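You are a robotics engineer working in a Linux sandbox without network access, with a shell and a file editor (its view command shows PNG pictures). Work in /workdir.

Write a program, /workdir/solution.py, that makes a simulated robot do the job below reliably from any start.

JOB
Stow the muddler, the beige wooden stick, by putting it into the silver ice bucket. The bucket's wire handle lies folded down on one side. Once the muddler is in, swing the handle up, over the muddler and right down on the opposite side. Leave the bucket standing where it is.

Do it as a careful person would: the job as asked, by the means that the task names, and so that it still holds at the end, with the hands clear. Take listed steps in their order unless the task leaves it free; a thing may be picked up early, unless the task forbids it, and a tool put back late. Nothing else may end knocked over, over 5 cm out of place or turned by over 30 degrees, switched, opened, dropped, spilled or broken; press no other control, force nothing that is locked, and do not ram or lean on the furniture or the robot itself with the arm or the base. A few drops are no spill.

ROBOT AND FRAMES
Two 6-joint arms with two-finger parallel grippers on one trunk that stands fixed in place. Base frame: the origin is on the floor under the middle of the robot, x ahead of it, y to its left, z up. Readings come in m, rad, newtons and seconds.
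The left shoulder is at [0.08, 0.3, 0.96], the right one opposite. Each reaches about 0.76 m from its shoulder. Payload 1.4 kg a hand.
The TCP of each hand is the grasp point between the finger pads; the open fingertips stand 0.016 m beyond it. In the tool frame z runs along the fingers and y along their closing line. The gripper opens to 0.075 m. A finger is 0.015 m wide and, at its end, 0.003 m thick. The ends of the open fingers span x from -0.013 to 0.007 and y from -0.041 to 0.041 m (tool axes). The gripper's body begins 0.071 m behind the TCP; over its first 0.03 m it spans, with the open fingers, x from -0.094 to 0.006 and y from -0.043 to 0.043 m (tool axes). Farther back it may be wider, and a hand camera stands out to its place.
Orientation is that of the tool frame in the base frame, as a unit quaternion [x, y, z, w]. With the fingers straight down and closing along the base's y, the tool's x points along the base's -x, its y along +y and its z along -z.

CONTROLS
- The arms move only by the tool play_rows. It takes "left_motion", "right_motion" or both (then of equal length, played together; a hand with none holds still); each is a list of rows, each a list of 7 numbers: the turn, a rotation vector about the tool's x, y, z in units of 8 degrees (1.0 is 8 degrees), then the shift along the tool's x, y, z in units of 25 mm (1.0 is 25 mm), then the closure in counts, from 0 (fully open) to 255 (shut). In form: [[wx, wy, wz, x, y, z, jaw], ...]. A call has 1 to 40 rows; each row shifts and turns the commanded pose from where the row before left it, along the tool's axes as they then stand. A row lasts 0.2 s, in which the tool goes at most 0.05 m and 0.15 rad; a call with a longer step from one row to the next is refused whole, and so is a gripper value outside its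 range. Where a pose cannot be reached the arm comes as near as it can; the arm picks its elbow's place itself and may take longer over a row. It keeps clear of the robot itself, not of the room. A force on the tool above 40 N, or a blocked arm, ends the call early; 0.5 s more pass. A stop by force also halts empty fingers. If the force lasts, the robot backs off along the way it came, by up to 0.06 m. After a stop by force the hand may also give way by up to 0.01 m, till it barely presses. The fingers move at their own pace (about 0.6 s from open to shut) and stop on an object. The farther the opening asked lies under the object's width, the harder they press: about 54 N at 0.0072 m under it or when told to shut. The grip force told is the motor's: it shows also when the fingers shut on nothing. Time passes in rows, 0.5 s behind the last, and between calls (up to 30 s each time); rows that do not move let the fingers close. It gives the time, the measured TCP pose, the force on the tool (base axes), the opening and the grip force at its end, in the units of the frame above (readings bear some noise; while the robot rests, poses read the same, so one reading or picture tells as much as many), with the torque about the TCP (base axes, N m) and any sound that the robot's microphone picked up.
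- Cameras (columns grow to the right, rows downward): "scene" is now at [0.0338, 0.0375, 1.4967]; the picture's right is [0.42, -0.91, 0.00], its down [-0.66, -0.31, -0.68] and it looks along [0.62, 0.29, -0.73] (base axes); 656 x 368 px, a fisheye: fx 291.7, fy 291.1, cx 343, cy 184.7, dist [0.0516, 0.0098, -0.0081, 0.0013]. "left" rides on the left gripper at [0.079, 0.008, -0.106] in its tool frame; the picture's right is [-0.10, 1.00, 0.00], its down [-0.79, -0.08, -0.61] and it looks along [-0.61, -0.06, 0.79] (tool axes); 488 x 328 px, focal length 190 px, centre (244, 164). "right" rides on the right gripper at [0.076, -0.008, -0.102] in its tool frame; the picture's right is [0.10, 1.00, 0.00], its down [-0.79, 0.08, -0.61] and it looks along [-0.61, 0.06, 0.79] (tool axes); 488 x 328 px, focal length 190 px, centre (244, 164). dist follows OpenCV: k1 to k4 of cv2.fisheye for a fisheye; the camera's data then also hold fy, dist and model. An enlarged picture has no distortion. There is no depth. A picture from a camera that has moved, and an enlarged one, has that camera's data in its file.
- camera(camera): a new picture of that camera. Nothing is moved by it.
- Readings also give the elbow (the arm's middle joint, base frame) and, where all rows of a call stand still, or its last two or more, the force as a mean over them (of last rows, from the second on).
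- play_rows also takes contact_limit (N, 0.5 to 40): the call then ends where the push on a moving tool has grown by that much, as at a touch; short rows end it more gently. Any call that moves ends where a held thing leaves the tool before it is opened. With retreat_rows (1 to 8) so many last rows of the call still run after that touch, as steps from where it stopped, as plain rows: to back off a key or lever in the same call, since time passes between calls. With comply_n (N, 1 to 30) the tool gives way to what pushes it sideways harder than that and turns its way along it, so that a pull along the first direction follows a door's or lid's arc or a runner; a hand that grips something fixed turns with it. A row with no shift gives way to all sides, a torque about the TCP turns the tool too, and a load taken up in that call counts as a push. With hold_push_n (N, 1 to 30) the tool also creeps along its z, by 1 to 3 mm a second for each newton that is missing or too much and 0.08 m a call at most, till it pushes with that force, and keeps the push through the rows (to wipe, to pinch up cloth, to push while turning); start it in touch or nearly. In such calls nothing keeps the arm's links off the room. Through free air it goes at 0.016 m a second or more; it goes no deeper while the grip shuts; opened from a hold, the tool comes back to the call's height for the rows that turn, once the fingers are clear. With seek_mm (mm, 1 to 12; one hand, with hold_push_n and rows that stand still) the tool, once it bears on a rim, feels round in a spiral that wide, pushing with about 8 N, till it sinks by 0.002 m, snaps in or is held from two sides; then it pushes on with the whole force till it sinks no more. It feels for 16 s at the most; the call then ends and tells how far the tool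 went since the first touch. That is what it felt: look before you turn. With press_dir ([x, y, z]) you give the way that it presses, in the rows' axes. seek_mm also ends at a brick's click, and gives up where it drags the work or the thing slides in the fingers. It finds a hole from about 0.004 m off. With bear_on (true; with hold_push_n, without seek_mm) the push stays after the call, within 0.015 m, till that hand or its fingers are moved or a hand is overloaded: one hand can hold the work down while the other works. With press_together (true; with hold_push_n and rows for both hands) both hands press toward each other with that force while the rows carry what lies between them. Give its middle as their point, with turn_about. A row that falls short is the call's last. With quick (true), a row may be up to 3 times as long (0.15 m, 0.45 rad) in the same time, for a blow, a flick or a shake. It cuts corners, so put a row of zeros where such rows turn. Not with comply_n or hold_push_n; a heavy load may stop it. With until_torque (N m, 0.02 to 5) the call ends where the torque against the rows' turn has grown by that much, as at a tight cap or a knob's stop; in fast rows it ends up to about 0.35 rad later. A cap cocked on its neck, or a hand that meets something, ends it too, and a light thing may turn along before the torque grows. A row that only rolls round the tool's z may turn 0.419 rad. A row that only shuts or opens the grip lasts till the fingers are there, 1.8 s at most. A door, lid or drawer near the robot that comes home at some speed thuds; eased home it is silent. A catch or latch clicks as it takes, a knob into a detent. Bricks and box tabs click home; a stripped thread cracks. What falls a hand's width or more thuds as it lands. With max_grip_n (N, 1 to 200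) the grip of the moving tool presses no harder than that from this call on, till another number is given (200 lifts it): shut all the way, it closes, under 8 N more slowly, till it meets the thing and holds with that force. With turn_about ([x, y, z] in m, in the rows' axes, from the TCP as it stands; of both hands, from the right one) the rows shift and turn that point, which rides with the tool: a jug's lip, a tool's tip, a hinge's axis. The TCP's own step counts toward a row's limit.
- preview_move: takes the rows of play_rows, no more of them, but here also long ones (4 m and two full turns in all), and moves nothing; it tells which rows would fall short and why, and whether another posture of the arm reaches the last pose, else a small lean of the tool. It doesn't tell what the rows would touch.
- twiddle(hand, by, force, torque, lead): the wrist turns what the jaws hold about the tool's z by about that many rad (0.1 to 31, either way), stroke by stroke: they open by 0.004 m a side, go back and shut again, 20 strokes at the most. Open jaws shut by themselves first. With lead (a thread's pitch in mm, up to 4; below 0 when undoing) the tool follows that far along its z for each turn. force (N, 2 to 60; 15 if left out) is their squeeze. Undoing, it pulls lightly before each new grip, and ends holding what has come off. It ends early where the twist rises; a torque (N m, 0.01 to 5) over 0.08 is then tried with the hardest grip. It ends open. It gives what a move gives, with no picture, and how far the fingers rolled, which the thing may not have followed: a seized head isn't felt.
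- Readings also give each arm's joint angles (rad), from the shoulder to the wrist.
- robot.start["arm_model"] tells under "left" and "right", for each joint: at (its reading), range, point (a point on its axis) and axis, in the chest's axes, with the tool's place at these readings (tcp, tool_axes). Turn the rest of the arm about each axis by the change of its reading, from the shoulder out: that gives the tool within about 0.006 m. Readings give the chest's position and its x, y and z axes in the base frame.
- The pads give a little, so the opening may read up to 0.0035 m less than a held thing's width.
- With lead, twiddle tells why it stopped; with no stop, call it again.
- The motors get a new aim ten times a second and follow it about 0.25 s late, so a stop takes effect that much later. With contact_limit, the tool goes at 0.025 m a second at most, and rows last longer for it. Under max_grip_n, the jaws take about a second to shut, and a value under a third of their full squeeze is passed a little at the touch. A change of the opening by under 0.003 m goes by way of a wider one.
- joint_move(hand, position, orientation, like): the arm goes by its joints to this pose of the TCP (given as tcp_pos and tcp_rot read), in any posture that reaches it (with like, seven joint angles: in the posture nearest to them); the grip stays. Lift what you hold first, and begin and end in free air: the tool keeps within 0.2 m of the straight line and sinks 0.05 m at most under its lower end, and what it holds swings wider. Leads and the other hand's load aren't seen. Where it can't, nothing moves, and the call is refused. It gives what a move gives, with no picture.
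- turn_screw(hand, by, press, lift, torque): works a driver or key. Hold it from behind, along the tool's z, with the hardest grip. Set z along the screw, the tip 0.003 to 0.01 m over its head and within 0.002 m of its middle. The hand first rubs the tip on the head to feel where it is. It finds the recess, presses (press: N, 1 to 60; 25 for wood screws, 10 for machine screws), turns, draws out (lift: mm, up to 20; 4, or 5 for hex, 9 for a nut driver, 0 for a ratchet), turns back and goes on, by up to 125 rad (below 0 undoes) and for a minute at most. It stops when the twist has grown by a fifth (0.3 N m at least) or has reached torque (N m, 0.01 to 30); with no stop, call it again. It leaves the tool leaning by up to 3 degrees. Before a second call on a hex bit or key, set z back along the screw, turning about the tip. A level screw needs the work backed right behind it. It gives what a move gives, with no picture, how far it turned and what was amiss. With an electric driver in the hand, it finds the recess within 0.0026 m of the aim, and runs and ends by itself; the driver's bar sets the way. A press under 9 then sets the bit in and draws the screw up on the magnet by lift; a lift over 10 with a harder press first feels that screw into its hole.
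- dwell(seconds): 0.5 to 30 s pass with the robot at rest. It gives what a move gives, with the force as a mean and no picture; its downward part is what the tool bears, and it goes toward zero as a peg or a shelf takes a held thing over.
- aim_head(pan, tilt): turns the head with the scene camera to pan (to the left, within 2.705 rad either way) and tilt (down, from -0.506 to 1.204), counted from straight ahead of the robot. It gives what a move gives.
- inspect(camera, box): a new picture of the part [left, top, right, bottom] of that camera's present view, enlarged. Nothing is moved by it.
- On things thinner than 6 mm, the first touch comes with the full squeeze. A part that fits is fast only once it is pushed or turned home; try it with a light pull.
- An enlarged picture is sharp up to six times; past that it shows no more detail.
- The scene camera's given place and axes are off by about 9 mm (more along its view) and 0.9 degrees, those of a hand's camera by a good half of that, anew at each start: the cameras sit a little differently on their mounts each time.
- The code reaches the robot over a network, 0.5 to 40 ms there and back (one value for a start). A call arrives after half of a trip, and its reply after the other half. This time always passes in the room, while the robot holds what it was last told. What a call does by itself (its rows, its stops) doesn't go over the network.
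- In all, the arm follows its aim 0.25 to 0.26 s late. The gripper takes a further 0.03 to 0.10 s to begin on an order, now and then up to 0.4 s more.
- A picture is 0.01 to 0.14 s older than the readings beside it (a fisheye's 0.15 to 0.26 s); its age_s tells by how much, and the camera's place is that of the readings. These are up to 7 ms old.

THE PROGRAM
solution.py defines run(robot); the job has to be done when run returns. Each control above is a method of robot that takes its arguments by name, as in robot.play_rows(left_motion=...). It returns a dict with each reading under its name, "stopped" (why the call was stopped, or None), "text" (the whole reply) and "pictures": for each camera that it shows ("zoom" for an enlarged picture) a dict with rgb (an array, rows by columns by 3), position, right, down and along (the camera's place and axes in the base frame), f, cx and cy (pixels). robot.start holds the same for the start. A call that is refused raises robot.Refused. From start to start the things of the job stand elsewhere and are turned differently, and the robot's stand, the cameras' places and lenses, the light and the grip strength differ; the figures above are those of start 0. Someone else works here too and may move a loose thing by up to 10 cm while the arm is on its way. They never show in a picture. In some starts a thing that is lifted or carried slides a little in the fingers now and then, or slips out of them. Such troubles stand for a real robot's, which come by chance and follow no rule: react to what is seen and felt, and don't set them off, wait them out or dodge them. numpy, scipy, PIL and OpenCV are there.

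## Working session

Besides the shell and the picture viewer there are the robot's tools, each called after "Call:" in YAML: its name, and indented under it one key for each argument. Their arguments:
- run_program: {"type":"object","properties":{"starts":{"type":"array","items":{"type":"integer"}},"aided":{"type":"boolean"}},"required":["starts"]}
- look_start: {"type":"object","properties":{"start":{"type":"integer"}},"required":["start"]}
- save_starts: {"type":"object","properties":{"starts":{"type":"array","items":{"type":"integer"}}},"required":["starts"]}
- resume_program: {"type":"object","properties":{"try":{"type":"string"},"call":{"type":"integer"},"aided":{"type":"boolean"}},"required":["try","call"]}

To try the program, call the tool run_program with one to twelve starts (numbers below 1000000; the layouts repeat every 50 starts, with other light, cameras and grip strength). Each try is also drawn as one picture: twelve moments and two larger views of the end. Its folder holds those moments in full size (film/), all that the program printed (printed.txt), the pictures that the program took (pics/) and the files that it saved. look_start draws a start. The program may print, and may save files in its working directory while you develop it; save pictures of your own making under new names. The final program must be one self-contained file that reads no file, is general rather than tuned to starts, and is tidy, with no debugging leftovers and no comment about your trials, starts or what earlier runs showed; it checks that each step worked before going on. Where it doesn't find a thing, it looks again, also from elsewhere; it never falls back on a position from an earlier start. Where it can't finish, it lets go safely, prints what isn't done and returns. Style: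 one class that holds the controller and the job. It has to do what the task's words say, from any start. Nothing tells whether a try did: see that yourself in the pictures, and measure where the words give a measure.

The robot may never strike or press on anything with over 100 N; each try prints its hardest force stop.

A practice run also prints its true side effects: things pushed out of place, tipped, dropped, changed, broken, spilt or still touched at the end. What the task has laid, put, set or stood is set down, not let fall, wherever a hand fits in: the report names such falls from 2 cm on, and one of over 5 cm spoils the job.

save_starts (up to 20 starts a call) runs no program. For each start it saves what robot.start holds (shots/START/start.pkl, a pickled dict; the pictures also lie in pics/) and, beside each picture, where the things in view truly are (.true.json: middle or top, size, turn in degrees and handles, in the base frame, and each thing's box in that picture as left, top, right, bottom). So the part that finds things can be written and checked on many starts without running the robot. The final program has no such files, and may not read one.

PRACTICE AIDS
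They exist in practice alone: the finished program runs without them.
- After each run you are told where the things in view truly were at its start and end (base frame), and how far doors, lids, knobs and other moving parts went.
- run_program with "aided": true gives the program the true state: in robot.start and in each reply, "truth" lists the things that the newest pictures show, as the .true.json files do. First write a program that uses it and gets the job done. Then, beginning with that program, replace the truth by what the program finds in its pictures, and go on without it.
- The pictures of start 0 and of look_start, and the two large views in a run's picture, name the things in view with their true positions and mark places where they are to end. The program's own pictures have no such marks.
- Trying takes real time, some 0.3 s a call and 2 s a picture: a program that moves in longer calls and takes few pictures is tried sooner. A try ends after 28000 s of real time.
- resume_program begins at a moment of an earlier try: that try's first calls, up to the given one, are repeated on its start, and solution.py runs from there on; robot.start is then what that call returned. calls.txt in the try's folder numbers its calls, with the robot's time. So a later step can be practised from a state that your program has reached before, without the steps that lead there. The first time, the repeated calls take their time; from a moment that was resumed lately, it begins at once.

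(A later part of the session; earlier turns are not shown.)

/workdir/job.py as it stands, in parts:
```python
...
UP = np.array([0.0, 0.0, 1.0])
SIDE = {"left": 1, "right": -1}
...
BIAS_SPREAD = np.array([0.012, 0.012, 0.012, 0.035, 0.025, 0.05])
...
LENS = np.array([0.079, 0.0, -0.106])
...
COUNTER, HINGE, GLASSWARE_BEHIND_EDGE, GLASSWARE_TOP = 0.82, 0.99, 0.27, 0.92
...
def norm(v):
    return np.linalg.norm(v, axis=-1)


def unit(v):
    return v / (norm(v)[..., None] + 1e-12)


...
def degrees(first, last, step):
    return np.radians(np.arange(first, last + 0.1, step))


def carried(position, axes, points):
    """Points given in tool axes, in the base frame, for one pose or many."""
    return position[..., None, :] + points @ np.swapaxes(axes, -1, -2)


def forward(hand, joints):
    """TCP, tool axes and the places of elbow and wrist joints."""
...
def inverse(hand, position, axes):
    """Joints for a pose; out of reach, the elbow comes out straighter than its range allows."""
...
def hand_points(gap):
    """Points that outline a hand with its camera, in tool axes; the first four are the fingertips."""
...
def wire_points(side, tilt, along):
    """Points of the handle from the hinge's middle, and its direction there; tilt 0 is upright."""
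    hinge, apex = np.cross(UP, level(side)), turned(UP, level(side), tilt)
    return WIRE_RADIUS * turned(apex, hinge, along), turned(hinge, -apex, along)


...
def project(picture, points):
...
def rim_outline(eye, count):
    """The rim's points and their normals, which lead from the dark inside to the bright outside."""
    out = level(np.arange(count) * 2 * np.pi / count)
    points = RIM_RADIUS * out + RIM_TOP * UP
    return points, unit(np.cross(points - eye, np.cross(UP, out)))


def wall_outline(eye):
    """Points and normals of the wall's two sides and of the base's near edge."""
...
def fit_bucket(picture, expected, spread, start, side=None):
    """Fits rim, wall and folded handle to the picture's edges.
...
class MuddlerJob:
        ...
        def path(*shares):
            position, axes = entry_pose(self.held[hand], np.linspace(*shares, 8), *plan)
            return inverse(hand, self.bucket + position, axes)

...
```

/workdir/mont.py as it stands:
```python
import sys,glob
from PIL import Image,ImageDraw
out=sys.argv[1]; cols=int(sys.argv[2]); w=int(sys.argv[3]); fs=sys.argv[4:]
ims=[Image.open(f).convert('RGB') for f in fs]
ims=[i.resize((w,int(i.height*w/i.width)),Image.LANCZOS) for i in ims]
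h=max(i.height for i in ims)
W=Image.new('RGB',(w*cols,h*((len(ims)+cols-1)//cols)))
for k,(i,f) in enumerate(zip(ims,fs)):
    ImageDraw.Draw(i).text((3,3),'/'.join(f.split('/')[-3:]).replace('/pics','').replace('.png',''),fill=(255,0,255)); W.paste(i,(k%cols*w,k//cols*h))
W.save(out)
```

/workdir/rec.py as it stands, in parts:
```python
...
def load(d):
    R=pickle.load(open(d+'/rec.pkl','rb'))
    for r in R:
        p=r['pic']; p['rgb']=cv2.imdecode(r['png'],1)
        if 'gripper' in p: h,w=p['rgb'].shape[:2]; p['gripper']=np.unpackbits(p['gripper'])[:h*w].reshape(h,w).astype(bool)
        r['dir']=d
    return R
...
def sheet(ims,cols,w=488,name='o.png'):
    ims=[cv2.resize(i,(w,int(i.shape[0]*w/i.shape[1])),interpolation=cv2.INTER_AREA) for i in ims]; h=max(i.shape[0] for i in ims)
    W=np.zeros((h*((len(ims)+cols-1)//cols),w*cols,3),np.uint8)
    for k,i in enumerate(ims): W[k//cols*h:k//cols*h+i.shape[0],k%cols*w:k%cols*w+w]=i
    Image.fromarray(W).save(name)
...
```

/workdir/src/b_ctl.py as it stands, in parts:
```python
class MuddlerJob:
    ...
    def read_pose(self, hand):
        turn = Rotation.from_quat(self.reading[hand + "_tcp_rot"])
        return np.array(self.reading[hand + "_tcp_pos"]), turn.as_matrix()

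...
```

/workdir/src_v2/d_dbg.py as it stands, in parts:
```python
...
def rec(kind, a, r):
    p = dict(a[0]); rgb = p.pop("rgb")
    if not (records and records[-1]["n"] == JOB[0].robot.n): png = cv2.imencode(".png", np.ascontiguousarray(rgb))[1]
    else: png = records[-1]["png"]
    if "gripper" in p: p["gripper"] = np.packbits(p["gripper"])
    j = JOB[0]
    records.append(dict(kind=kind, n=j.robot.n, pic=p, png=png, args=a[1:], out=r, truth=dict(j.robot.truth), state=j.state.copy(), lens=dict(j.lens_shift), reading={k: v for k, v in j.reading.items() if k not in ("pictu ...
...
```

```bash
cd /workdir; for s in 39 17 13; do echo == $s; awk '/RELEASED/{f=1} f' runs/028_start$s/log.txt | awk '/> swing/{f=1} /< swing|EXC/{print; f=0} f' | grep "course\|TRUE\|grip\|EXC\|!!\|follow" | grep -v "0.44 " | cut -c1-160 | head -22; done
```

```text
== 39
     course 18.7 left 60.0 -1 -60.0 [20 20 30 40 50 50 50 50 50 50 40 30 20 20 20] [-48 -48 -48 -48 -48 -48 -48 -36 -24 -12   0   0   0   0   0]
     course 18.0 right -60.0 1 -60.0 [20 20 20 30 40 50 50 50 50 40 30 20 10 10 10] [48 48 48 48 48 48 48 36 24 12 12 12 12 12 12]
       TRUE [0.557, 0.083, 0.915] -90.0 0 -93.0
     - grip #90 None ('right', (0.06,), 0.0599, 0.0, 'F', [-2.7, 1.5, -2.1]) 0.0s
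       TRUE [0.557, 0.083, 0.915] -90.0 0 -93.0
     . follow right #92 [ 0.594 -0.053  1.05 ] err [ 0.9 -0.9  0.2] F [-7.0, -0.8, -0.8] gap 0.0599
       TRUE [0.557, 0.083, 0.915] -90.0 0 -93.0
     . follow right #95 [ 0.598 -0.043  1.   ] err [ 1.2  0.4 -0.1] F [0.2, -0.9, 2.1] gap 0.0599
       TRUE [0.557, 0.083, 0.915] -90.0 0 -93.0
     . follow right #100 [ 0.604 -0.026  1.   ] err [-0.8 -0.7 -1.1] F [-10.1, -3.3, -1.2] gap 0.0599
       TRUE [0.557, 0.083, 0.915] -90.0 0 -93.0
     . follow right #105 [ 0.608 -0.015  1.   ] err [ 0.4 -0.1  1.3] F [-7.2, -2.2, -0.9] gap 0.0599
       TRUE [0.554, 0.087, 0.915] -89.0 0 -93.0
     . follow right #109 [ 0.596 -0.01   1.02 ] err [ 1.1  0.7 -3.8] F [7.1, 2.3, -0.5] gap 0.0148
     - grip #110 None ('right', (0, 2), 0.0, 15.7, 'F', [3.2, 0.2, -0.6]) 0.0s
   EXC fold_over RuntimeError('the handle is not between the fingers') 1145
     course 18.4 left 60.0 -1 -60.0 [20 20 30 40 50 50 50 50 50 50 40 30 20 20 20] [-48 -48 -48 -48 -48 -48 -48 -36 -24 -12   0   0   0   0   0]
       TRUE [0.551, 0.09, 0.915] -87.0 0 -93.0
     - grip #143 None ('left', (0.06,), 0.0602, 0.0, 'F', [3.5, 1.1, 2.3]) 0.0s
       TRUE [0.551, 0.09, 0.915] -87.0 0 -93.0
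     . follow left #145 [0.585 0.208 1.05 ] err [1.1 2.4 2.2] F [-2.2, 0.1, 0.3] gap 0.0602
       TRUE [0.551, 0.09, 0.915] -87.0 0 -93.0
== 17
     course 18.2 left 60.0 -1 -60.0 [20 20 30 30 40 50 50 50 50 50 40 30 20 20 20] [-48 -48 -48 -48 -48 -48 -48 -36 -24 -12   0   0   0   0   0]
       TRUE [0.625, 0.127, 0.915] -79.0 0 -93.0
     - grip #88 None ('left', (0.06,), 0.0601, 0.1, 'F', [1.2, 0.8, 0.8]) 0.0s
       TRUE [0.625, 0.127, 0.915] -79.0 0 -93.0
     . follow left #90 [0.627 0.261 1.05 ] err [ 1.4  1.7 -0.3] F [-6.6, -1.9, -1.2] gap 0.0601
       TRUE [0.625, 0.127, 0.915] -79.0 0 -93.0
     . follow left #93 [0.633 0.253 1.   ] err [-1.6 -0.6  1.5] F [-1.7, 0.5, 1.7] gap 0.0601
       TRUE [0.625, 0.127, 0.915] -79.0 0 -93.0
     . follow left #98 [0.643 0.238 1.   ] err [0.8 0.5 0.8] F [-6.1, -0.6, 0.1] gap 0.0601
       TRUE [0.625, 0.127, 0.915] -79.0 0 -93.0
     . follow left #103 [0.649 0.228 1.   ] err [-0.4  0.4 -0.9] F [-8.8, -1.5, -0.6] gap 0.0601
       TRUE [0.622, 0.124, 0.915] -79.0 0 -93.0
     . follow left #107 [0.639 0.22  1.02 ] err [ 1.9  0.6 -1.5] F [5.2, 0.8, -0.1] gap 0.0148
     - grip #108 None ('left', (0, 2), 0.0063, 2.8, 'F', [4.3, 1.0, 0.0]) 0.0s
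     !! 109 play_rows stopped in row 5 (left hand): the held thing left the tool; the commanded pose is now the measured one []
   EXC fold_over RuntimeError('a move of the left arm failed: stopped in row 5 (left hand): the held thing left the tool; the commanded pose is now the measured
     course 18.3 left 60.0 -1 -60.0 [20 20 30 30 40 50 50 50 50 50 40 30 20 20 20] [-48 -48 -48 -48 -48 -48 -48 -36 -24 -12   0   0   0   0   0]
       TRUE [0.621, 0.121, 0.915] -80.0 0 -93.0
     - grip #138 None ('left', (0.06,), 0.0598, 0.0, 'F', [4.3, -0.1, 1.5]) 0.0s
       TRUE [0.621, 0.121, 0.915] -80.0 0 -93.0
     . follow left #140 [0.63 0.26 1.05] err [2.3 2.3 1.7] F [0.3, 2.0, 1.8] gap 0.0598
       TRUE [0.621, 0.121, 0.915] -80.0 0 -93.0
== 13
     course 15.5 right -60.0 1 -60.0 [20 20 20 30 40 50 50 50 40 30 20 10 10 10 10] [36 36 36 36 36 36 36 24 12 12 12 12 12 12 12]
     course 12.1 right -45.0 1 -68.0 [ 20  20  20  20  30  40  50  50  50  40  30  20   0 -10 -20 -30] [ 48  48  48  48  48  48  48  36  24  12   0 -12 -12 -12 
       TRUE [0.619, 0.056, 0.915] -110.0 0 -93.0
     - grip #89 None ('right', (0.06,), 0.0597, 0.0, 'F', [1.7, 0.1, -0.1]) 0.0s
       TRUE [0.619, 0.056, 0.915] -110.0 0 -93.0
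     . follow right #91 [ 0.623 -0.071  1.049] err [-0.   0.2  1.5] F [-8.1, -0.4, -1.4] gap 0.0597
       TRUE [0.619, 0.056, 0.915] -110.0 0 -93.0
     . follow right #94 [ 0.627 -0.061  0.999] err [-0.3  0.6 -1.9] F [-4.7, -1.0, 0.7] gap 0.0597
       TRUE [0.619, 0.056, 0.915] -110.0 0 -93.0
     . follow right #99 [ 0.634 -0.045  0.999] err [-0.2  1.3  1.4] F [-6.6, -1.5, -0.2] gap 0.0597
       TRUE [0.619, 0.056, 0.915] -110.0 0 -93.0
     . follow right #104 [ 0.639 -0.034  0.999] err [-0.2 -0.3  1. ] F [-3.9, -0.4, 0.2] gap 0.0597
       TRUE [0.619, 0.056, 0.915] -110.0 0 -93.0
     . follow right #108 [ 0.623 -0.023  1.034] err [ 1.  -0.6 -3.1] F [5.9, 2.1, 0.1] gap 0.0138
     - grip #109 None ('right', (0, 2), 0.0, 12.0, 'F', [4.9, 0.8, 0.7]) 0.0s
   EXC fold_over RuntimeError('the handle is not between the fingers') 1145
     course 15.5 right -60.0 1 -60.0 [20 20 20 30 40 50 50 50 40 30 20 10 10 10 10] [36 36 36 36 36 36 36 24 12 12 12 12 12 12 12]
     course 12.2 right -45.0 1 -68.0 [ 20  20  20  20  30  40  50  50  50  40  30  20   0 -10 -20 -30] [ 48  48  48  48  48  48  48  36  24  12   0 -12 -12 -12 
       TRUE [0.619, 0.056, 0.915] -110.0 0 -93.0
     - grip #140 None ('right', (0.06,), 0.0597, 0.1, 'F', [1.4, -0.9, 0.1]) 0.0s
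       TRUE [0.619, 0.056, 0.915] -110.0 0 -93.0
     . follow right #142 [ 0.625 -0.07   1.049] err [-0.1 -1.   2.9] F [-8.2, -0.1, -1.2] gap 0.0597
```

```bash
cd /workdir; sed -n 90,112p runs/028_start13/calls.txt | tr '\n' ';'; ls runs/028_start13/pics | grep "right.png" | tr '\n' ' '; awk '/RELEASED/{f=1} f' runs/028_start13/log.txt | awk '/> swing/{f=1} /< swing|EXC/{print; f=0} f' | grep "bucket" | head -4 | cut -c1-200
```

```text
90 264.7 s play_rows;91 264.7 s camera;92 264.7 s camera;93 267.9 s play_rows;94 267.9 s camera;95 268.9 s aim_head;96 268.9 s camera;97 269.6 s inspect;98 271.9 s play_rows;99 271.9 s camera;100 273.0 s aim_head;101 273.0 s camera;102 273.5 s inspect;103 275.9 s play_rows;104 275.9 s camera;105 284.6 s play_rows;106 293.1 s play_rows;107 298.0 s play_rows;108 298.0 s camera;109 300.4 s play_rows;110 301.5 s play_rows;111 302.6 s play_rows;112 312.0 s play_rows;000_right.png 006_right.png 028_right.png 031_right.png 036_right.png 046_right.png 095_right.png 099_right.png 101_right.png 113_right.png 114_right.png 116_right.png 122_right.png 127_right.png 132_right.png 158_right.png 162_right.png 164_right.png 171_right.png 172_right.png 174_right.png 179_right.png 184_right.png 189_right.png 193_right.png 196_right.png 224_right.png 228_right.png 230_right.png 236_right.png 237_right.png 239_right.png 245_right.png 250_right.png 254_right.png 259_right.png 262_right.png      - sight_bucket #92 arr(180,) ('B [0.5987 0.0599] true ([0.619, 0.056, 0.915], 160.0, 0, -93.0) side -18 bias [ 1.3  0.2 -0.7  3.4 -1.7  3.5]', [0.87]) 0.2s
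     - find_bucket #97 arr(180,) ('B [0.5987 0.0599] true ([0.619, 0.056, 0.915], 160.0, 0, -93.0) side -18 bias ', [0.82]) 0.9s
     - find_bucket #102 arr(180,) ('B [0.5987 0.0599] true ([0.619, 0.056, 0.915], 160.0, 0, -93.0) side -18 bias ', [0.69]) 0.8s
     - sight_bucket #143 arr(180,) ('B [0.5999 0.0608] true ([0.619, 0.056, 0.915], 160.0, 0, -93.0) side -18 bias [ 1.1  0.3 -0.9  3.6 -1.   2.3]', [0.92]) 0.2s
```

```bash
cd /workdir; P=runs/028_start13/pics; python3 mont.py o.png 2 700 $P/116_right.png $P/122_right.png $P/127_right.png $P/132_right.png
```

```text
(no output)
```

View /workdir/o.png

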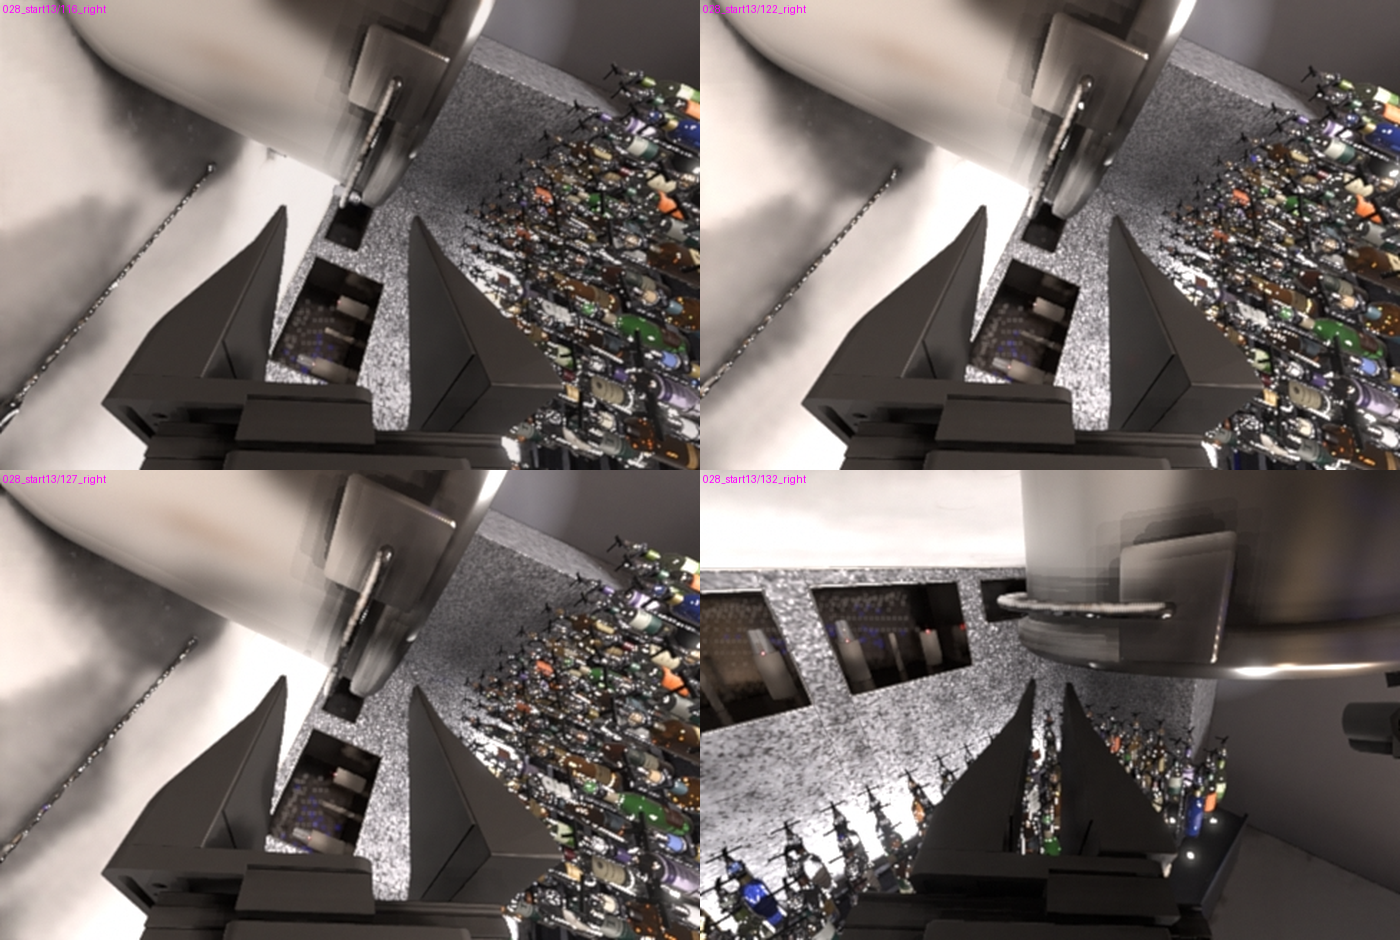

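```bash
cd /workdir; cat rec.py; cat runs/028_start13/pics/127_right.json | cut -c1-600
```

```text
from job import *
import pickle,glob,sys
from PIL import Image,ImageDraw
np.set_printoptions(precision=4,suppress=True,linewidth=200)
def load(d):
    R=pickle.load(open(d+'/rec.pkl','rb'))
    for r in R:
        p=r['pic']; p['rgb']=cv2.imdecode(r['png'],1)
        if 'gripper' in p: h,w=p['rgb'].shape[:2]; p['gripper']=np.unpackbits(p['gripper'])[:h*w].reshape(h,w).astype(bool)
        r['dir']=d
    return R
def draw(r,out=None):
    p=r['pic']; im=p['rgb'].copy(); out=out or r['out']
    def put(pts,c):
        for u in project(p,pts):
            if np.all(np.abs(u)<3000): cv2.circle(im,tuple(u.astype(int)),1,c,-1)
    if r['kind']=='stick':
        lab=wood_patches(p)[0]>0; e=lab&~ndimage.binary_erosion(lab); im[e]=(0,255,0)
        put(stick_points(r['args'][0]),(0,0,255)); put(stick_points(out[0]),(255,0,0))
    else:
        c=r['args'][0]+out[0][:3]; T=Rotation.from_rotvec(out[0][3:]).as_matrix(); eye=(p['position']-c)@T
        put(c+rim_outline(eye,60)[0]@T.T,(255,0,0)); put(c+wall_outline(eye)[0]@T.T,(0,255,0))
    if 'gripper' in p: g=p['gripper']; im[g&~ndimage.binary_erosion(g)]=(0,255,255)
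    cv2.putText(im,'%s #%d %.2f'%(r['dir'].split('/')[-1],r['n'],out[-1]),(3,14),0,0.5,(255,0,255),1)
    return im
def sheet(ims,cols,w=488,name='o.png'):
    ims=[cv2.resize(i,(w,int(i.shape[0]*w/i.shape[1])),interpolation=cv2.INTER_AREA) for i in ims]; h=max(i.shape[0] for i in ims)
    W=np.zeros((h*((len(ims)+cols-1)//cols),w*cols,3),np.uint8)
    for k,i in enumerate(ims): W[k//cols*h:k//cols*h+i.shape[0],k%cols*w:k%cols*w+w]=i
    Image.fromarray(W).save(name)
if __name__=='__main__':
    ims=[]
    for a in sys.argv[1:]:
        d,ns=a.split(':'); R=load('runs/'+d)
        for n in ns.split(','): ims.append(draw(max([r for r in R if r['n']==int(n)],key=lambda r:r['out'][-1])))
    sheet(ims,3)
{"position": [0.5327, -0.1207, 0.9939], "right": [-0.3024, 0.3218, 0.8972], "down": [0.4652, -0.7718, 0.4336], "along": [0.832, 0.5484, 0.0838], "f": 189.7, "cx": 244.0, "cy": 164.0, "age_s": 0.02}
```

```bash
cd /workdir; cat > ov.py <<'E'
from rec import *
import json
def overlay(d,pic,call,side,tilt=93,zoom=4,box=(150,40,340,200)):
    hand=pic.split('_')[1]; R=load(d); r=[r for r in R if r['n']<=call][-1]
    st=r['state']; bias=st[:6] if hand=='left' else st[6:12]
    j0=json.load(open(f'{d}/pics/000_{hand}.json')); S=pickle.load(open('shots/%d/start.pkl'%(int(d.split('start')[1])%50),'rb'))
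    ax0=Rotation.from_quat(S[hand+'_tcp_rot']).as_matrix(); p0=np.array(S[hand+'_tcp_pos']); q=S['pictures'][hand]
    C=np.array([q[k] for k in ('right','down','along')])@ax0; off=(np.array(q['position'])-p0)@ax0
    j=json.load(open(f'{d}/pics/{pic}.json')); W=np.array([j[k] for k in ('right','down','along')]); ax=Rotation.from_matrix(W.T@C).as_matrix(); p=np.array(j['position'])-ax@off
    pos,axes,_=forward(hand,inverse(hand,p,ax)+bias)
    P=dict(j); P['position']=pos+axes@(off+r['lens'][hand])
    for k,c in zip(('right','down','along'),C): P[k]=axes@c
    im=np.array(Image.open(f'{d}/pics/{pic}.png').convert('RGB'))[box[1]:box[3],box[0]:box[2]]; im=cv2.resize(im,None,fx=zoom,fy=zoom,interpolation=cv2.INTER_CUBIC)
    B=np.r_[st[12:],HINGE]
    def put(pts,c,s=2):
        for u in (project(P,pts)-box[:2])*zoom:
            if np.all(np.abs(u)<3000): cv2.circle(im,tuple(u.astype(int)),s,c,-1)
    put(B+rim_outline(P['position']-B,120)[0],(255,0,0)); put(B+wall_outline(P['position']-B)[0],(0,255,0))
    put(B+wire_points(np.radians(side),np.radians(tilt),degrees(-90,90,5))[0],(0,100,255))
    tips=carried(pos,axes,hand_points(0.06)[:4]); put(tips,(255,255,0),3)
    print('tips r,z',norm((tips-B)[:,:2]),(tips-B)[:,2],'eye',P['position']-B)
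    return im
if __name__=='__main__':
    d='runs/'+sys.argv[1]; side=float(sys.argv[2])
    sheet([overlay(d,a.split(':')[0],int(a.split(':')[1]),side) for a in sys.argv[3:]],2,760)
E
python3 -W ignore ov.py 028_start13 -18 114_right:92 127_right:104
```

```text
tips r,z [0.1324 0.1125 0.1263 0.1066] [0.0277 0.0885 0.0254 0.0862] eye [-0.077  -0.1906  0.0593]
tips r,z [0.1047 0.085  0.0967 0.0767] [-0.0229  0.0379 -0.0252  0.0356] eye [-0.0623 -0.1539  0.0092]
```

View /workdir/o.png

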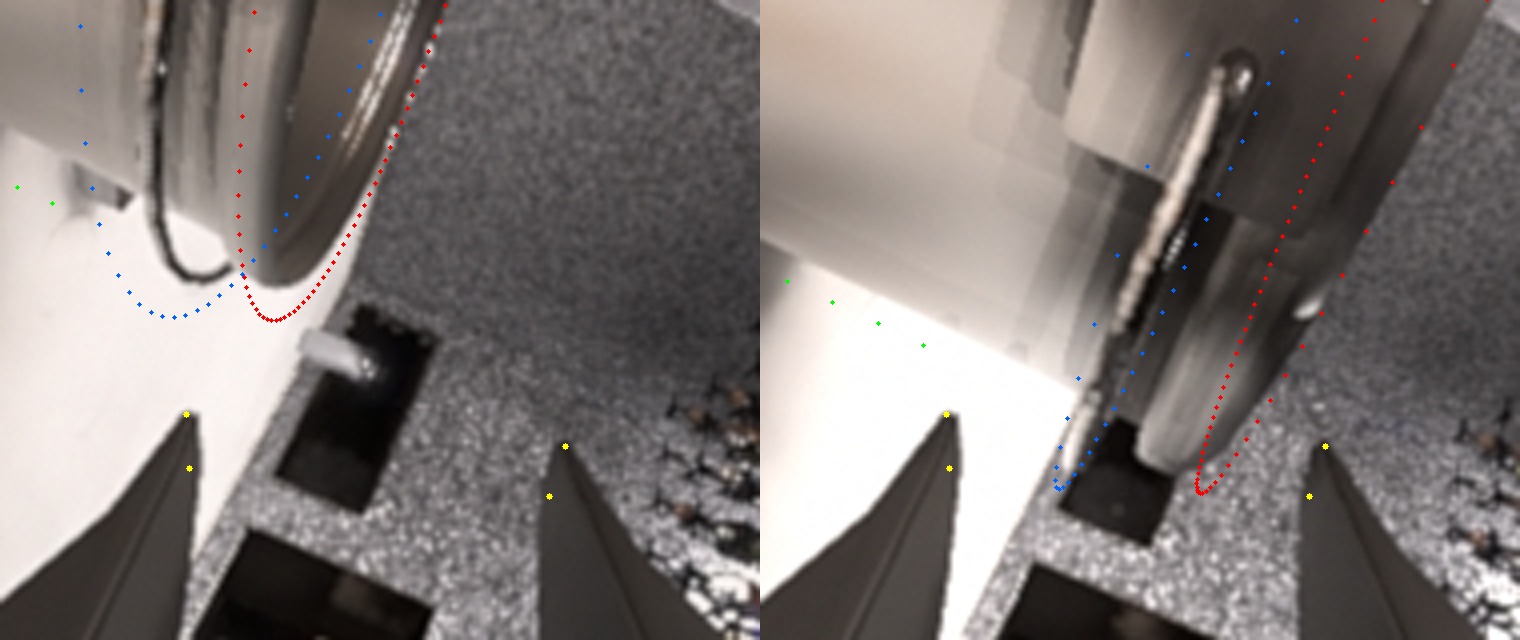

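```bash
cd /workdir; python3 - <<'E'
from ov import *
sheet([overlay('runs/028_start13','114_right',97,-18,box=(100,0,340,200)),overlay('runs/028_start13','116_right',97,-18,box=(100,0,340,200))],2,760)
R=load('runs/028_start13')
for r in R:
    if r['n']==92: print(r['out'][0],np.sqrt(np.diag(r['out'][1])),np.sqrt(np.diag(r['args'][1])),r['out'][2])
E
```

```text
tips r,z [0.1396 0.1192 0.1334 0.1131] [0.0284 0.089  0.0259 0.0865] eye [-0.0744 -0.1961  0.058 ]
tips r,z [0.1239 0.1043 0.1174 0.0978] [-0.0257  0.0352 -0.0279  0.033 ] eye [-0.0737 -0.1808  0.0072]
[-0.0054  0.0066  0.0005  0.0043  0.0222  0.0074] [0.0016 0.0015 0.0007 0.0047 0.0078 0.0096] [0.003  0.0033 0.0032 0.0084 0.0138 0.0114] 0.873015873015873
```

View /workdir/o.png

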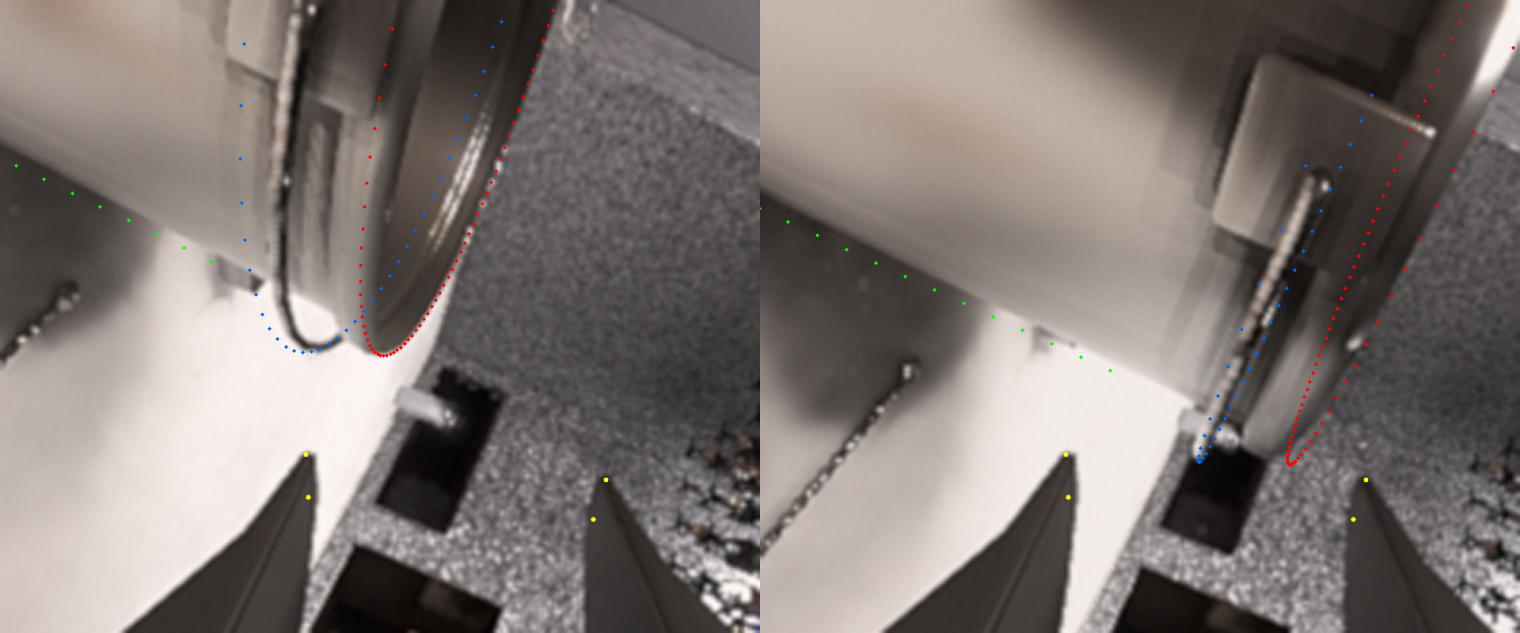

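```bash
cd /workdir; grep "_bucket\|> swing\|calibrate" runs/028_start13/log.txt | sed 's/arr(180,)//; s/0.915//' | cut -c1-170 | head -26
```

```text
   - calibrate_lens #3 None [0.002  0.0013 0.0047] 0.2s
   - calibrate_lens #6 None [-0.0055  0.0006  0.0153] 0.2s
     - find_bucket #9  ('B [0.6123 0.045 ] true ([0.615, 0.057, ], 160.0, 0, 93.0) side False bias ', [0.72]) 1.3s
       - sight_bucket #11  ('B [0.609  0.0522] true ([0.615, 0.057, ], 160.0, 0, 93.0) side 162 bias [-0.2  0.7  0.5  2.7  0.5 -1. ]', [0.6, 0.91]) 0.4s
       - sight_bucket #14  ('B [0.5943 0.0535] true ([0.615, 0.057, ], 160.0, 0, 93.0) side 162 bias [-0.3  0.2  0.2  5.1 -0.2  1.9]', [0.95]) 0.2s
       - sight_bucket #18  ('B [0.5944 0.0534] true ([0.615, 0.057, ], 160.0, 0, 93.0) side 162 bias [-0.3 -0.1  0.5  4.9 -0.8  1.5]', [0.93]) 0.2s
       - sight_bucket #21  ('B [0.592  0.0488] true ([0.615, 0.057, ], 160.0, 0, 93.0) side 162 bias [-0.1  0.3  0.1  2.1 -0.8  4.1]', [0.62]) 0.2s
       - sight_bucket #23  ('B [0.5915 0.0478] true ([0.615, 0.057, ], 160.0, 0, 93.0) side 162 bias [-0.   0.1  0.1  2.3 -0.6  4. ]', [0.63]) 0.2s
       - sight_bucket #26  ('B [0.5965 0.0561] true ([0.615, 0.057, ], 160.0, 0, 93.0) side 162 bias [ 1.7  0.4  0.4  3.  -2.7  5.6]', [0.51, 0.9]) 0.4s
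   - find_bucket #33  ('B [0.5965 0.0561] true ([0.615, 0.057, ], 160.0, 0, 93.0) side 160 bias ', [0.71]) 0.8s
   > swing () call 33 t 107.6
     - sight_bucket #39  ('B [0.5962 0.0564] true ([0.615, 0.057, ], 160.0, 0, 93.0) side 160 bias [ 0.3 -0.   0.5  4.9 -0.6  1.4]', [0.91]) 0.2s
     - sight_bucket #42  ('B [0.5961 0.0565] true ([0.615, 0.057, ], 160.0, 0, 93.0) side 160 bias [ 0.2 -0.   0.4  4.9 -0.7  1.5]', [0.85]) 0.2s
     - sight_bucket #45  ('B [0.5961 0.0565] true ([0.615, 0.057, ], 160.0, 0, 93.0) side 160 bias [ 0.2  0.   0.3  5.  -0.7  1.5]', [0.77]) 0.2s
   - find_bucket #60  ('B [0.5961 0.0565] true ([0.619, 0.056, ], 160.0, 0, -93.0) side 160 bias ', [0.76]) 1.0s
   - find_bucket #64  ('B [0.5961 0.0565] true ([0.619, 0.056, ], 160.0, 0, -93.0) side False bias ', [0.75]) 0.8s
     - sight_bucket #66  ('B [0.5964 0.0561] true ([0.619, 0.056, ], 160.0, 0, -93.0) side -20 bias [ 0.4  0.   0.4  5.5 -0.8  1.8]', [0.93]) 0.2s
     - sight_bucket #69  ('B [0.5968 0.0556] true ([0.619, 0.056, ], 160.0, 0, -93.0) side -20 bias [-0.1  0.2  0.3  5.4 -0.3  1.7]', [0.94]) 0.2s
     - sight_bucket #72  ('B [0.5967 0.0558] true ([0.619, 0.056, ], 160.0, 0, -93.0) side -20 bias [-0.4  0.1  0.3  5.4 -0.6  1.8]', [0.83]) 0.1s
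     - sight_bucket #75  ('B [0.5981 0.0586] true ([0.619, 0.056, ], 160.0, 0, -93.0) side -20 bias [ 1.3 -0.1 -0.3  2.8 -2.   5. ]', [0.69]) 0.2s
     - sight_bucket #78  ('B [0.5979 0.0583] true ([0.619, 0.056, ], 160.0, 0, -93.0) side -20 bias [ 1.5 -0.2 -0.3  2.8 -1.9  4.8]', [0.61]) 0.2s
     - sight_bucket #80  ('B [0.5983 0.0592] true ([0.619, 0.056, ], 160.0, 0, -93.0) side -20 bias [ 1.9  0.1 -0.4  3.7 -1.6  4.1]', [0.81]) 0.2s
   - find_bucket #86  ('B [0.5983 0.0592] true ([0.619, 0.056, ], 160.0, 0, -93.0) side -18 bias ', [0.77]) 0.9s
   > swing () call 86 t 255.0
     - sight_bucket #92  ('B [0.5987 0.0599] true ([0.619, 0.056, ], 160.0, 0, -93.0) side -18 bias [ 1.3  0.2 -0.7  3.4 -1.7  3.5]', [0.87]) 0.2s
     - find_bucket #97  ('B [0.5987 0.0599] true ([0.619, 0.056, ], 160.0, 0, -93.0) side -18 bias ', [0.82]) 0.9s
```

```bash
cd /workdir; cat > free.py <<'E'
# free fits of every recorded hand look -> true bucket pose in the read tool frame
from rec import *
import os
out=[]
for d in sorted(glob.glob('runs/0[12]*_start*')):
    if not os.path.exists(d+'/rec.pkl') or int(d[5:8])<17: continue
    try: R=load(d)
    except Exception as e: print(d,e); continue
    seen=set()
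    for r in R:
        if r['kind']!='bucket' or 'gripper' not in r['pic'] or r['n'] in seen or 'ice bucket' not in r['truth']: continue
        seen.add(r['n']); p=r['pic']; rd=r['reading']
        def rp(h): return np.array(rd[h+'_tcp_pos']),Rotation.from_quat(rd[h+'_tcp_rot']).as_matrix()
        hand=min(SIDE,key=lambda h:abs(norm(rp(h)[0]-p['position'])-0.13))
        q=inverse(hand,*rp(hand)); st=r['state']; b=st[:6] if hand=='left' else st[6:12]
        pos,ax,_=forward(hand,q+b)
        if norm((p['position']-pos)@ax-LENS)>0.03: continue
        B=r['args'][0]; best=max([x for x in R if x['n']==r['n'] and x['kind']=='bucket'],key=lambda x:x['out'][2])
        side=r['args'][3] if len(r['args'])>3 else None
        start=B+best['out'][0][:3]
        for k in range(2):
            ch,cov,share=fit_bucket(p,B,np.diag([0.03**2]*3+[0.05**2]*3),start,side); start=B+ch[:3]
        T=r['truth']['ice bucket']
        out.append(dict(dir=d,n=r['n'],hand=hand,q=q,bias=b.copy(),B=B,ch=ch,cov=cov,share=share,was=best['out'][2],wasch=best['out'][0],true=np.r_[T['centre'][:2],HINGE],gap=rd[hand+'_finger_gap'],lens=r['lens'][hand]))
    print(d,len(out),flush=True)
pickle.dump(out,open('free.pkl','wb'))
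E
python3 -W ignore free.py | tail -3; python3 - <<'E'
import pickle,numpy as np
F=pickle.load(open('/workdir/free.pkl','rb'))
s=np.array([[f['share'],f['was']] for f in F]); print(len(F),np.percentile(s,[5,10,25,50,75],axis=0).round(2))
d=np.array([f['ch'][:3]-f['wasch'][:3] for f in F if f['share']>0.75 and f['was']>0.6]); print(np.percentile(np.linalg.norm(d,axis=1),[50,75,90,95,99]).round(4))
E
```

```text
runs/028_start13 429
runs/028_start17 459
runs/028_start39 489
489 [[0.76 0.7 ]
 [0.81 0.77]
 [0.88 0.85]
 [0.92 0.92]
 [0.95 0.94]]
[0.0005 0.0013 0.0042 0.0075 0.0369]
```

```bash
cd /workdir; cat > grav.py <<'E'
from job import *
import pickle,collections
np.set_printoptions(precision=2,suppress=True,linewidth=200)
F=[f for f in pickle.load(open('free.pkl','rb')) if f['share']>0.84]
def torques(hand,q,com=np.array([-0.03,0,-0.09])):
    def U(q):
        p,ax,(e,pi,y)=forward(hand,q); return np.stack([(p+ax@com)[...,2],(p+ax@[0,0,-0.17]+ax@[-0.044,0,0])[...,2]],-1)
    return -(U(q+1e-5*np.eye(6))-U(q))[:,0]/1e-5
G=collections.defaultdict(list)
for f in F:
    h=f['hand']; pos,ax,_=forward(h,f['q']+f['bias']); m=(f['B']+f['ch'][:3]-pos)@ax; u=Rotation.from_rotvec(f['ch'][3:]).apply(UP)@ax
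    def res(q,l=np.zeros(3),w=np.zeros(3)):
        p,a,_=forward(h,q); Rw=Rotation.from_rotvec(w).as_matrix()
        return np.r_[p+a@(Rw@(m-LENS)+LENS+l)-f['true'],np.cross(UP,a@Rw@u)[:2]]
    q0=f['q']+f['bias']; r0=res(q0); J=np.stack([(res(q0+1e-5*e)-r0)/1e-5 for e in np.eye(6)],1)
    Jl=np.stack([(res(q0,1e-5*e)-r0)/1e-5 for e in np.eye(3)]+[(res(q0,w=1e-5*e)-r0)/1e-5 for e in np.eye(3)],1)
    C=f['cov'][:5,:5]+np.diag([0.0008**2]*3+[0.003**2]*2); W=np.linalg.cholesky(np.linalg.inv(C)).T
    f.update(r=r0-J@f['bias'],J=J,Jl=Jl,W=W,tau=torques(h,f['q'])); G[(f['dir'].split('start')[1],h)].append(f)
def fit(feat,lens=True,pr=0.05,name=''):
    nf=feat(F[0]).shape[1]; n=12; N=len(G)*n+nf; A=[];y=[]
    for k,g in enumerate(G.values()):
        for f in g:
            a=np.zeros((5,N)); a[:,k*n:k*n+6]=f['J']; a[:,k*n+6:k*n+12]=f['Jl']; 
            if nf: a[:,-nf:]=f['J']@feat(f)
            A.append(a); y.append(-f['r'])
    A=np.array(A); y=np.array(y); W=np.array([f['W'] for g in G.values() for f in g])
    P=np.r_[np.tile(np.r_[BIAS_SPREAD,[0.003 if lens else 1e-6]*3,[0.009 if lens else 1e-6]*3],len(G)),[pr]*nf]
    w=np.ones(len(y))
    for it in range(4):
        a=(W@A*w[:,None,None]).reshape(-1,N); b=(np.einsum('nij,nj->ni',W,y)*w[:,None]).ravel()
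        x=np.linalg.solve(a.T@a+np.diag(1/P**2),a.T@b); e=y-A@x; z=norm(np.einsum('nij,nj->ni',W,e)); w=1/np.sqrt(1+(z/4)**2)
    X=x[:len(G)*n].reshape(-1,n)
    print(name,'pos mm',np.percentile(norm(e[:,:3])*1000,[50,90]),'chi',np.median(z).round(2),'common',np.degrees(x[len(G)*n:]))
    print('    bias mean',np.degrees(X[:,:6].mean(0)),'sd',np.degrees(X[:,:6].std(0)),'lens',X[:,6:9].mean(0)*1000,X[:,6:9].std(0)*1000,np.degrees(X[:,9:].mean(0)),np.degrees(X[:,9:].std(0)))
    return x
print(len(F),len(G))
fit(lambda f:np.zeros((6,0)),False,name='const')
fit(lambda f:np.zeros((6,0)),name='const+lens')
fit(lambda f:np.diag(f['tau']/[1,.5,.3,.1,.1,.02]),name='lin')
fit(lambda f:np.diag(np.tanh(f['tau']/0.004)),name='sign')
fit(lambda f:np.hstack([np.diag(f['tau']/[1,.5,.3,.1,.1,.02]),np.diag(np.tanh(f['tau']/0.004))]),name='both')
fit(lambda f:np.diag(f['q']),name='scale')
E
python3 -W ignore grav.py
```

```text
412 36
const pos mm [3.14 8.13] chi 3.73 common []
    bias mean [ 0.07 -0.57  0.69  0.12 -0.28 -0.04] sd [0.61 1.21 1.13 1.68 1.86 2.47] lens [ 0. -0. -0.] [0. 0. 0.] [0. 0. 0.] [0. 0. 0.]
const+lens pos mm [1.5 4. ] chi 2.11 common []
    bias mean [ 0.18 -0.1   0.26  0.08 -0.43  0.06] sd [0.67 0.79 0.91 1.82 1.91 2.38] lens [ 1.51 -1.24 -3.29] [1.26 1.77 3.82] [-0.15 -0.08  0.08] [0.39 0.35 0.1 ]
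lin pos mm [1.5  4.14] chi 2.11 common [-0.   -0.01  0.37 -0.24 -0.06  0.05]
    bias mean [ 0.18 -0.11 -0.07  0.22 -0.44  0.08] sd [0.67 0.78 0.9  1.82 1.91 2.37] lens [ 1.44 -1.16 -3.37] [1.26 1.73 3.84] [-0.15 -0.07  0.08] [0.39 0.35 0.1 ]
sign pos mm [1.48 3.89] chi 2.11 common [-0.   -0.25  0.43  0.15  0.06  0.05]
    bias mean [ 0.19 -0.    0.   -0.13 -0.44  0.1 ] sd [0.67 0.79 0.91 1.82 1.91 2.37] lens [ 1.42 -1.18 -2.9 ] [1.25 1.76 3.82] [-0.14 -0.06  0.08] [0.4  0.35 0.1 ]
both pos mm [1.49 3.94] chi 2.06 common [-0.    0.28  0.34 -0.11 -0.53 -0.8  -0.   -0.48  0.1   0.19  0.2   0.41]
    bias mean [ 0.2  -0.    0.   -0.1  -0.47  0.08] sd [0.67 0.79 0.9  1.81 1.91 2.37] lens [ 1.31 -1.16 -2.94] [1.26 1.75 3.86] [-0.15 -0.08  0.08] [0.39 0.34 0.1 ]
scale pos mm [1.54 4.17] chi 1.92 common [0.58 0.52 0.55 0.65 0.25 0.06]
    bias mean [ 0.16 -0.57 -0.13 -0.47 -0.54  0.13] sd [0.7  0.79 0.9  1.83 1.91 2.35] lens [ 1.85 -1.08 -1.68] [1.18 1.58 3.86] [-0.11 -0.06  0.07] [0.37 0.35 0.1 ]
```

```bash
cd /workdir; cat >> grav.py <<'E'
x=fit(lambda f:np.zeros((6,0)),name='const+lens').reshape(-1,12)
S=unit(np.array([-0.079,0,0.122]))
for k,(key,g) in sorted(enumerate(G.items()),key=lambda e:(int(e[1][0][0]),e[1][0][1])):
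    print(key,len(g),'est',(g[-1]['lens']*1000).round(1),'resid',(x[k,6:9]*1000).round(1),'along %.1f %.1f'%(g[-1]['lens']@S*1000,x[k,6:9]@S*1000),np.degrees(x[k,9:11]).round(1))
E
python3 -W ignore grav.py | tail -37
```

```text
    bias mean [ 0.18 -0.1   0.26  0.08 -0.43  0.06] sd [0.67 0.79 0.91 1.82 1.91 2.38] lens [ 1.51 -1.24 -3.29] [1.26 1.77 3.82] [-0.15 -0.08  0.08] [0.39 0.35 0.1 ]
('0', 'left') 11 est [3.2 0.4 1.8] resid [  2.7   1.7 -10.4] along -0.2 -10.1 [-0.  -0.4]
('0', 'right') 6 est [  7.4  -4.7 -13.9] resid [ 2.6 -2.1 -2.7] along -15.7 -3.7 [-0.1 -0.3]
('1', 'left') 16 est [ 3.3  0.9 -0.9] resid [0.9 0.3 2.7] along -2.5 1.8 [ 0.4 -0.1]
('1', 'right') 5 est [ 6.1 -3.8  4. ] resid [ 2.1 -2.5 -4.8] along 0.1 -5.2 [-0.3 -0.1]
('2', 'left') 9 est [-5.2  0.5  4.1] resid [ 2.4  1.9 -6.3] along 6.2 -6.6 [ 0.2 -0.1]
('2', 'right') 3 est [-2.5 -0.6 -5.3] resid [ 2.6 -4.5 -6.7] along -3.0 -7.0 [-0.9 -0.5]
('3', 'left') 8 est [-4.6  5.3  7.4] resid [ 1.9 -0.5 -5.9] along 8.7 -6.0 [-0.1 -0.3]
('3', 'right') 3 est [-1.8 -3.5  6.2] resid [ 3.1 -3.1 -7.5] along 6.2 -7.9 [-0.8 -0.3]
('4', 'left') 32 est [-9.5  2.4  8.5] resid [ 2.5 -2.4 -7.1] along 12.2 -7.3 [-0.8 -0.5]
('4', 'right') 12 est [8.2 7.  2. ] resid [ 3.5 -3.8 -7.8] along -2.8 -8.5 [-0.9 -0.4]
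('5', 'left') 7 est [-1.6  1.8  4.1] resid [-0.8 -1.4  1.8] along 4.3 2.0 [0.2 0.7]
('5', 'right') 3 est [-2.7  4.2  1.6] resid [-0.6 -1.2 -7.5] along 2.8 -5.9 [-0.3  0.6]
('6', 'left') 9 est [-2.3  2.4  8.1] resid [ 1.9 -1.4 -0.7] along 8.1 -1.6 [-0.1  0.3]
('6', 'right') 3 est [-0.1 -0.   7.4] resid [ 1.4 -0.9  1.2] along 6.2 0.2 [ 0.4 -0.1]
('7', 'left') 7 est [ 5.7  5.8 -3.7] resid [-0.3  0.9 -3.4] along -6.2 -2.7 [-0.3  0.8]
('7', 'right') 3 est [ 0.2  1.  -3.4] resid [ 1.4 -3.1  1.3] along -3.0 0.3 [-0.4 -0.1]
('8', 'left') 6 est [ 4.9 -3.1  0.8] resid [ 1.5  0.  -1.1] along -1.9 -1.8 [ 0.4 -0. ]
('8', 'right') 3 est [ 2.3 -1.1  3.4] resid [ 1.9 -1.8 -3.4] along 1.6 -3.9 [-0.2 -0.1]
('9', 'left') 7 est [1.7 0.6 4.5] resid [-0.8 -1.7  0.4] along 2.8 0.8 [-0.1 -0. ]
('9', 'right') 4 est [-4.1 -0.2  5.7] resid [-0.2 -0.3 -0.1] along 7.0 0.1 [-0.3  0.1]
('10', 'left') 9 est [ 2.5  5.8 -1. ] resid [ 1.7 -3.1 -7.5] along -2.2 -7.2 [-0.6 -0.1]
('10', 'right') 3 est [-0.5  1.8 11.3] resid [1.5 0.9 2.2] along 9.8 1.0 [ 0.2 -0.2]
('11', 'left') 7 est [-2.  -3.4  0.7] resid [ 2.4 -0.9 -4.4] along 1.7 -5.0 [ 0.2 -0.3]
('11', 'right') 3 est [  6.7  -3.2 -10.2] resid [ 1.9 -3.  -6.9] along -12.2 -6.9 [-0.1 -0.5]
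('12', 'left') 22 est [ 9.  -5.1 -3.2] resid [-0.   1.5 -1.7] along -7.6 -1.4 [0.4 0.2]
('12', 'right') 12 est [0.5 3.5 7.3] resid [ 2.6 -0.9 -0.2] along 5.9 -1.6 [-0.2 -0.4]
('13', 'left') 31 est [2.  1.3 4.7] resid [1.3 2.1 6.2] along 2.9 4.5 [0.3 0.4]
('13', 'right') 33 est [-5.5  0.6 15.3] resid [ 2.8  0.2 -3.7] along 15.8 -4.6 [0.2 0. ]
('14', 'left') 11 est [-5.  -0.6  0.8] resid [ 2.2 -1.2 -7.2] along 3.4 -7.2 [-0.2  0.1]
('14', 'right') 9 est [ 5.1 -2.5  2.6] resid [ 1.1 -0.1 -0.9] along -0.5 -1.3 [0.5 0. ]
('17', 'left') 28 est [ 4.7  1.7 -8.8] resid [ 1.3 -1.5 -4.4] along -9.9 -4.4 [ 0.2 -0.3]
('17', 'right') 24 est [10.  -0.2 -3. ] resid [ 2.9 -3.  -5.7] along -8.0 -6.3 [-0.6 -0.3]
('25', 'right') 6 est [3.3 3.4 1.1] resid [ 0.8 -2.  -5. ] along -0.9 -4.6 [-0.2  0.1]
('31', 'right') 6 est [-3.9 -1.7  7.5] resid [ 3.1 -5.4 -8.5] along 8.4 -8.8 [-0.7 -0.1]
('39', 'left') 28 est [-2.4 -0.6  3.3] resid [ 0.9 -0.6 -3.3] along 4.1 -3.3 [-0.6 -0.7]
('39', 'right') 23 est [ 0.1  1.8 -3.4] resid [-1.7 -1.8  0.5] along -2.9 1.3 [-0.1  0.4]
```

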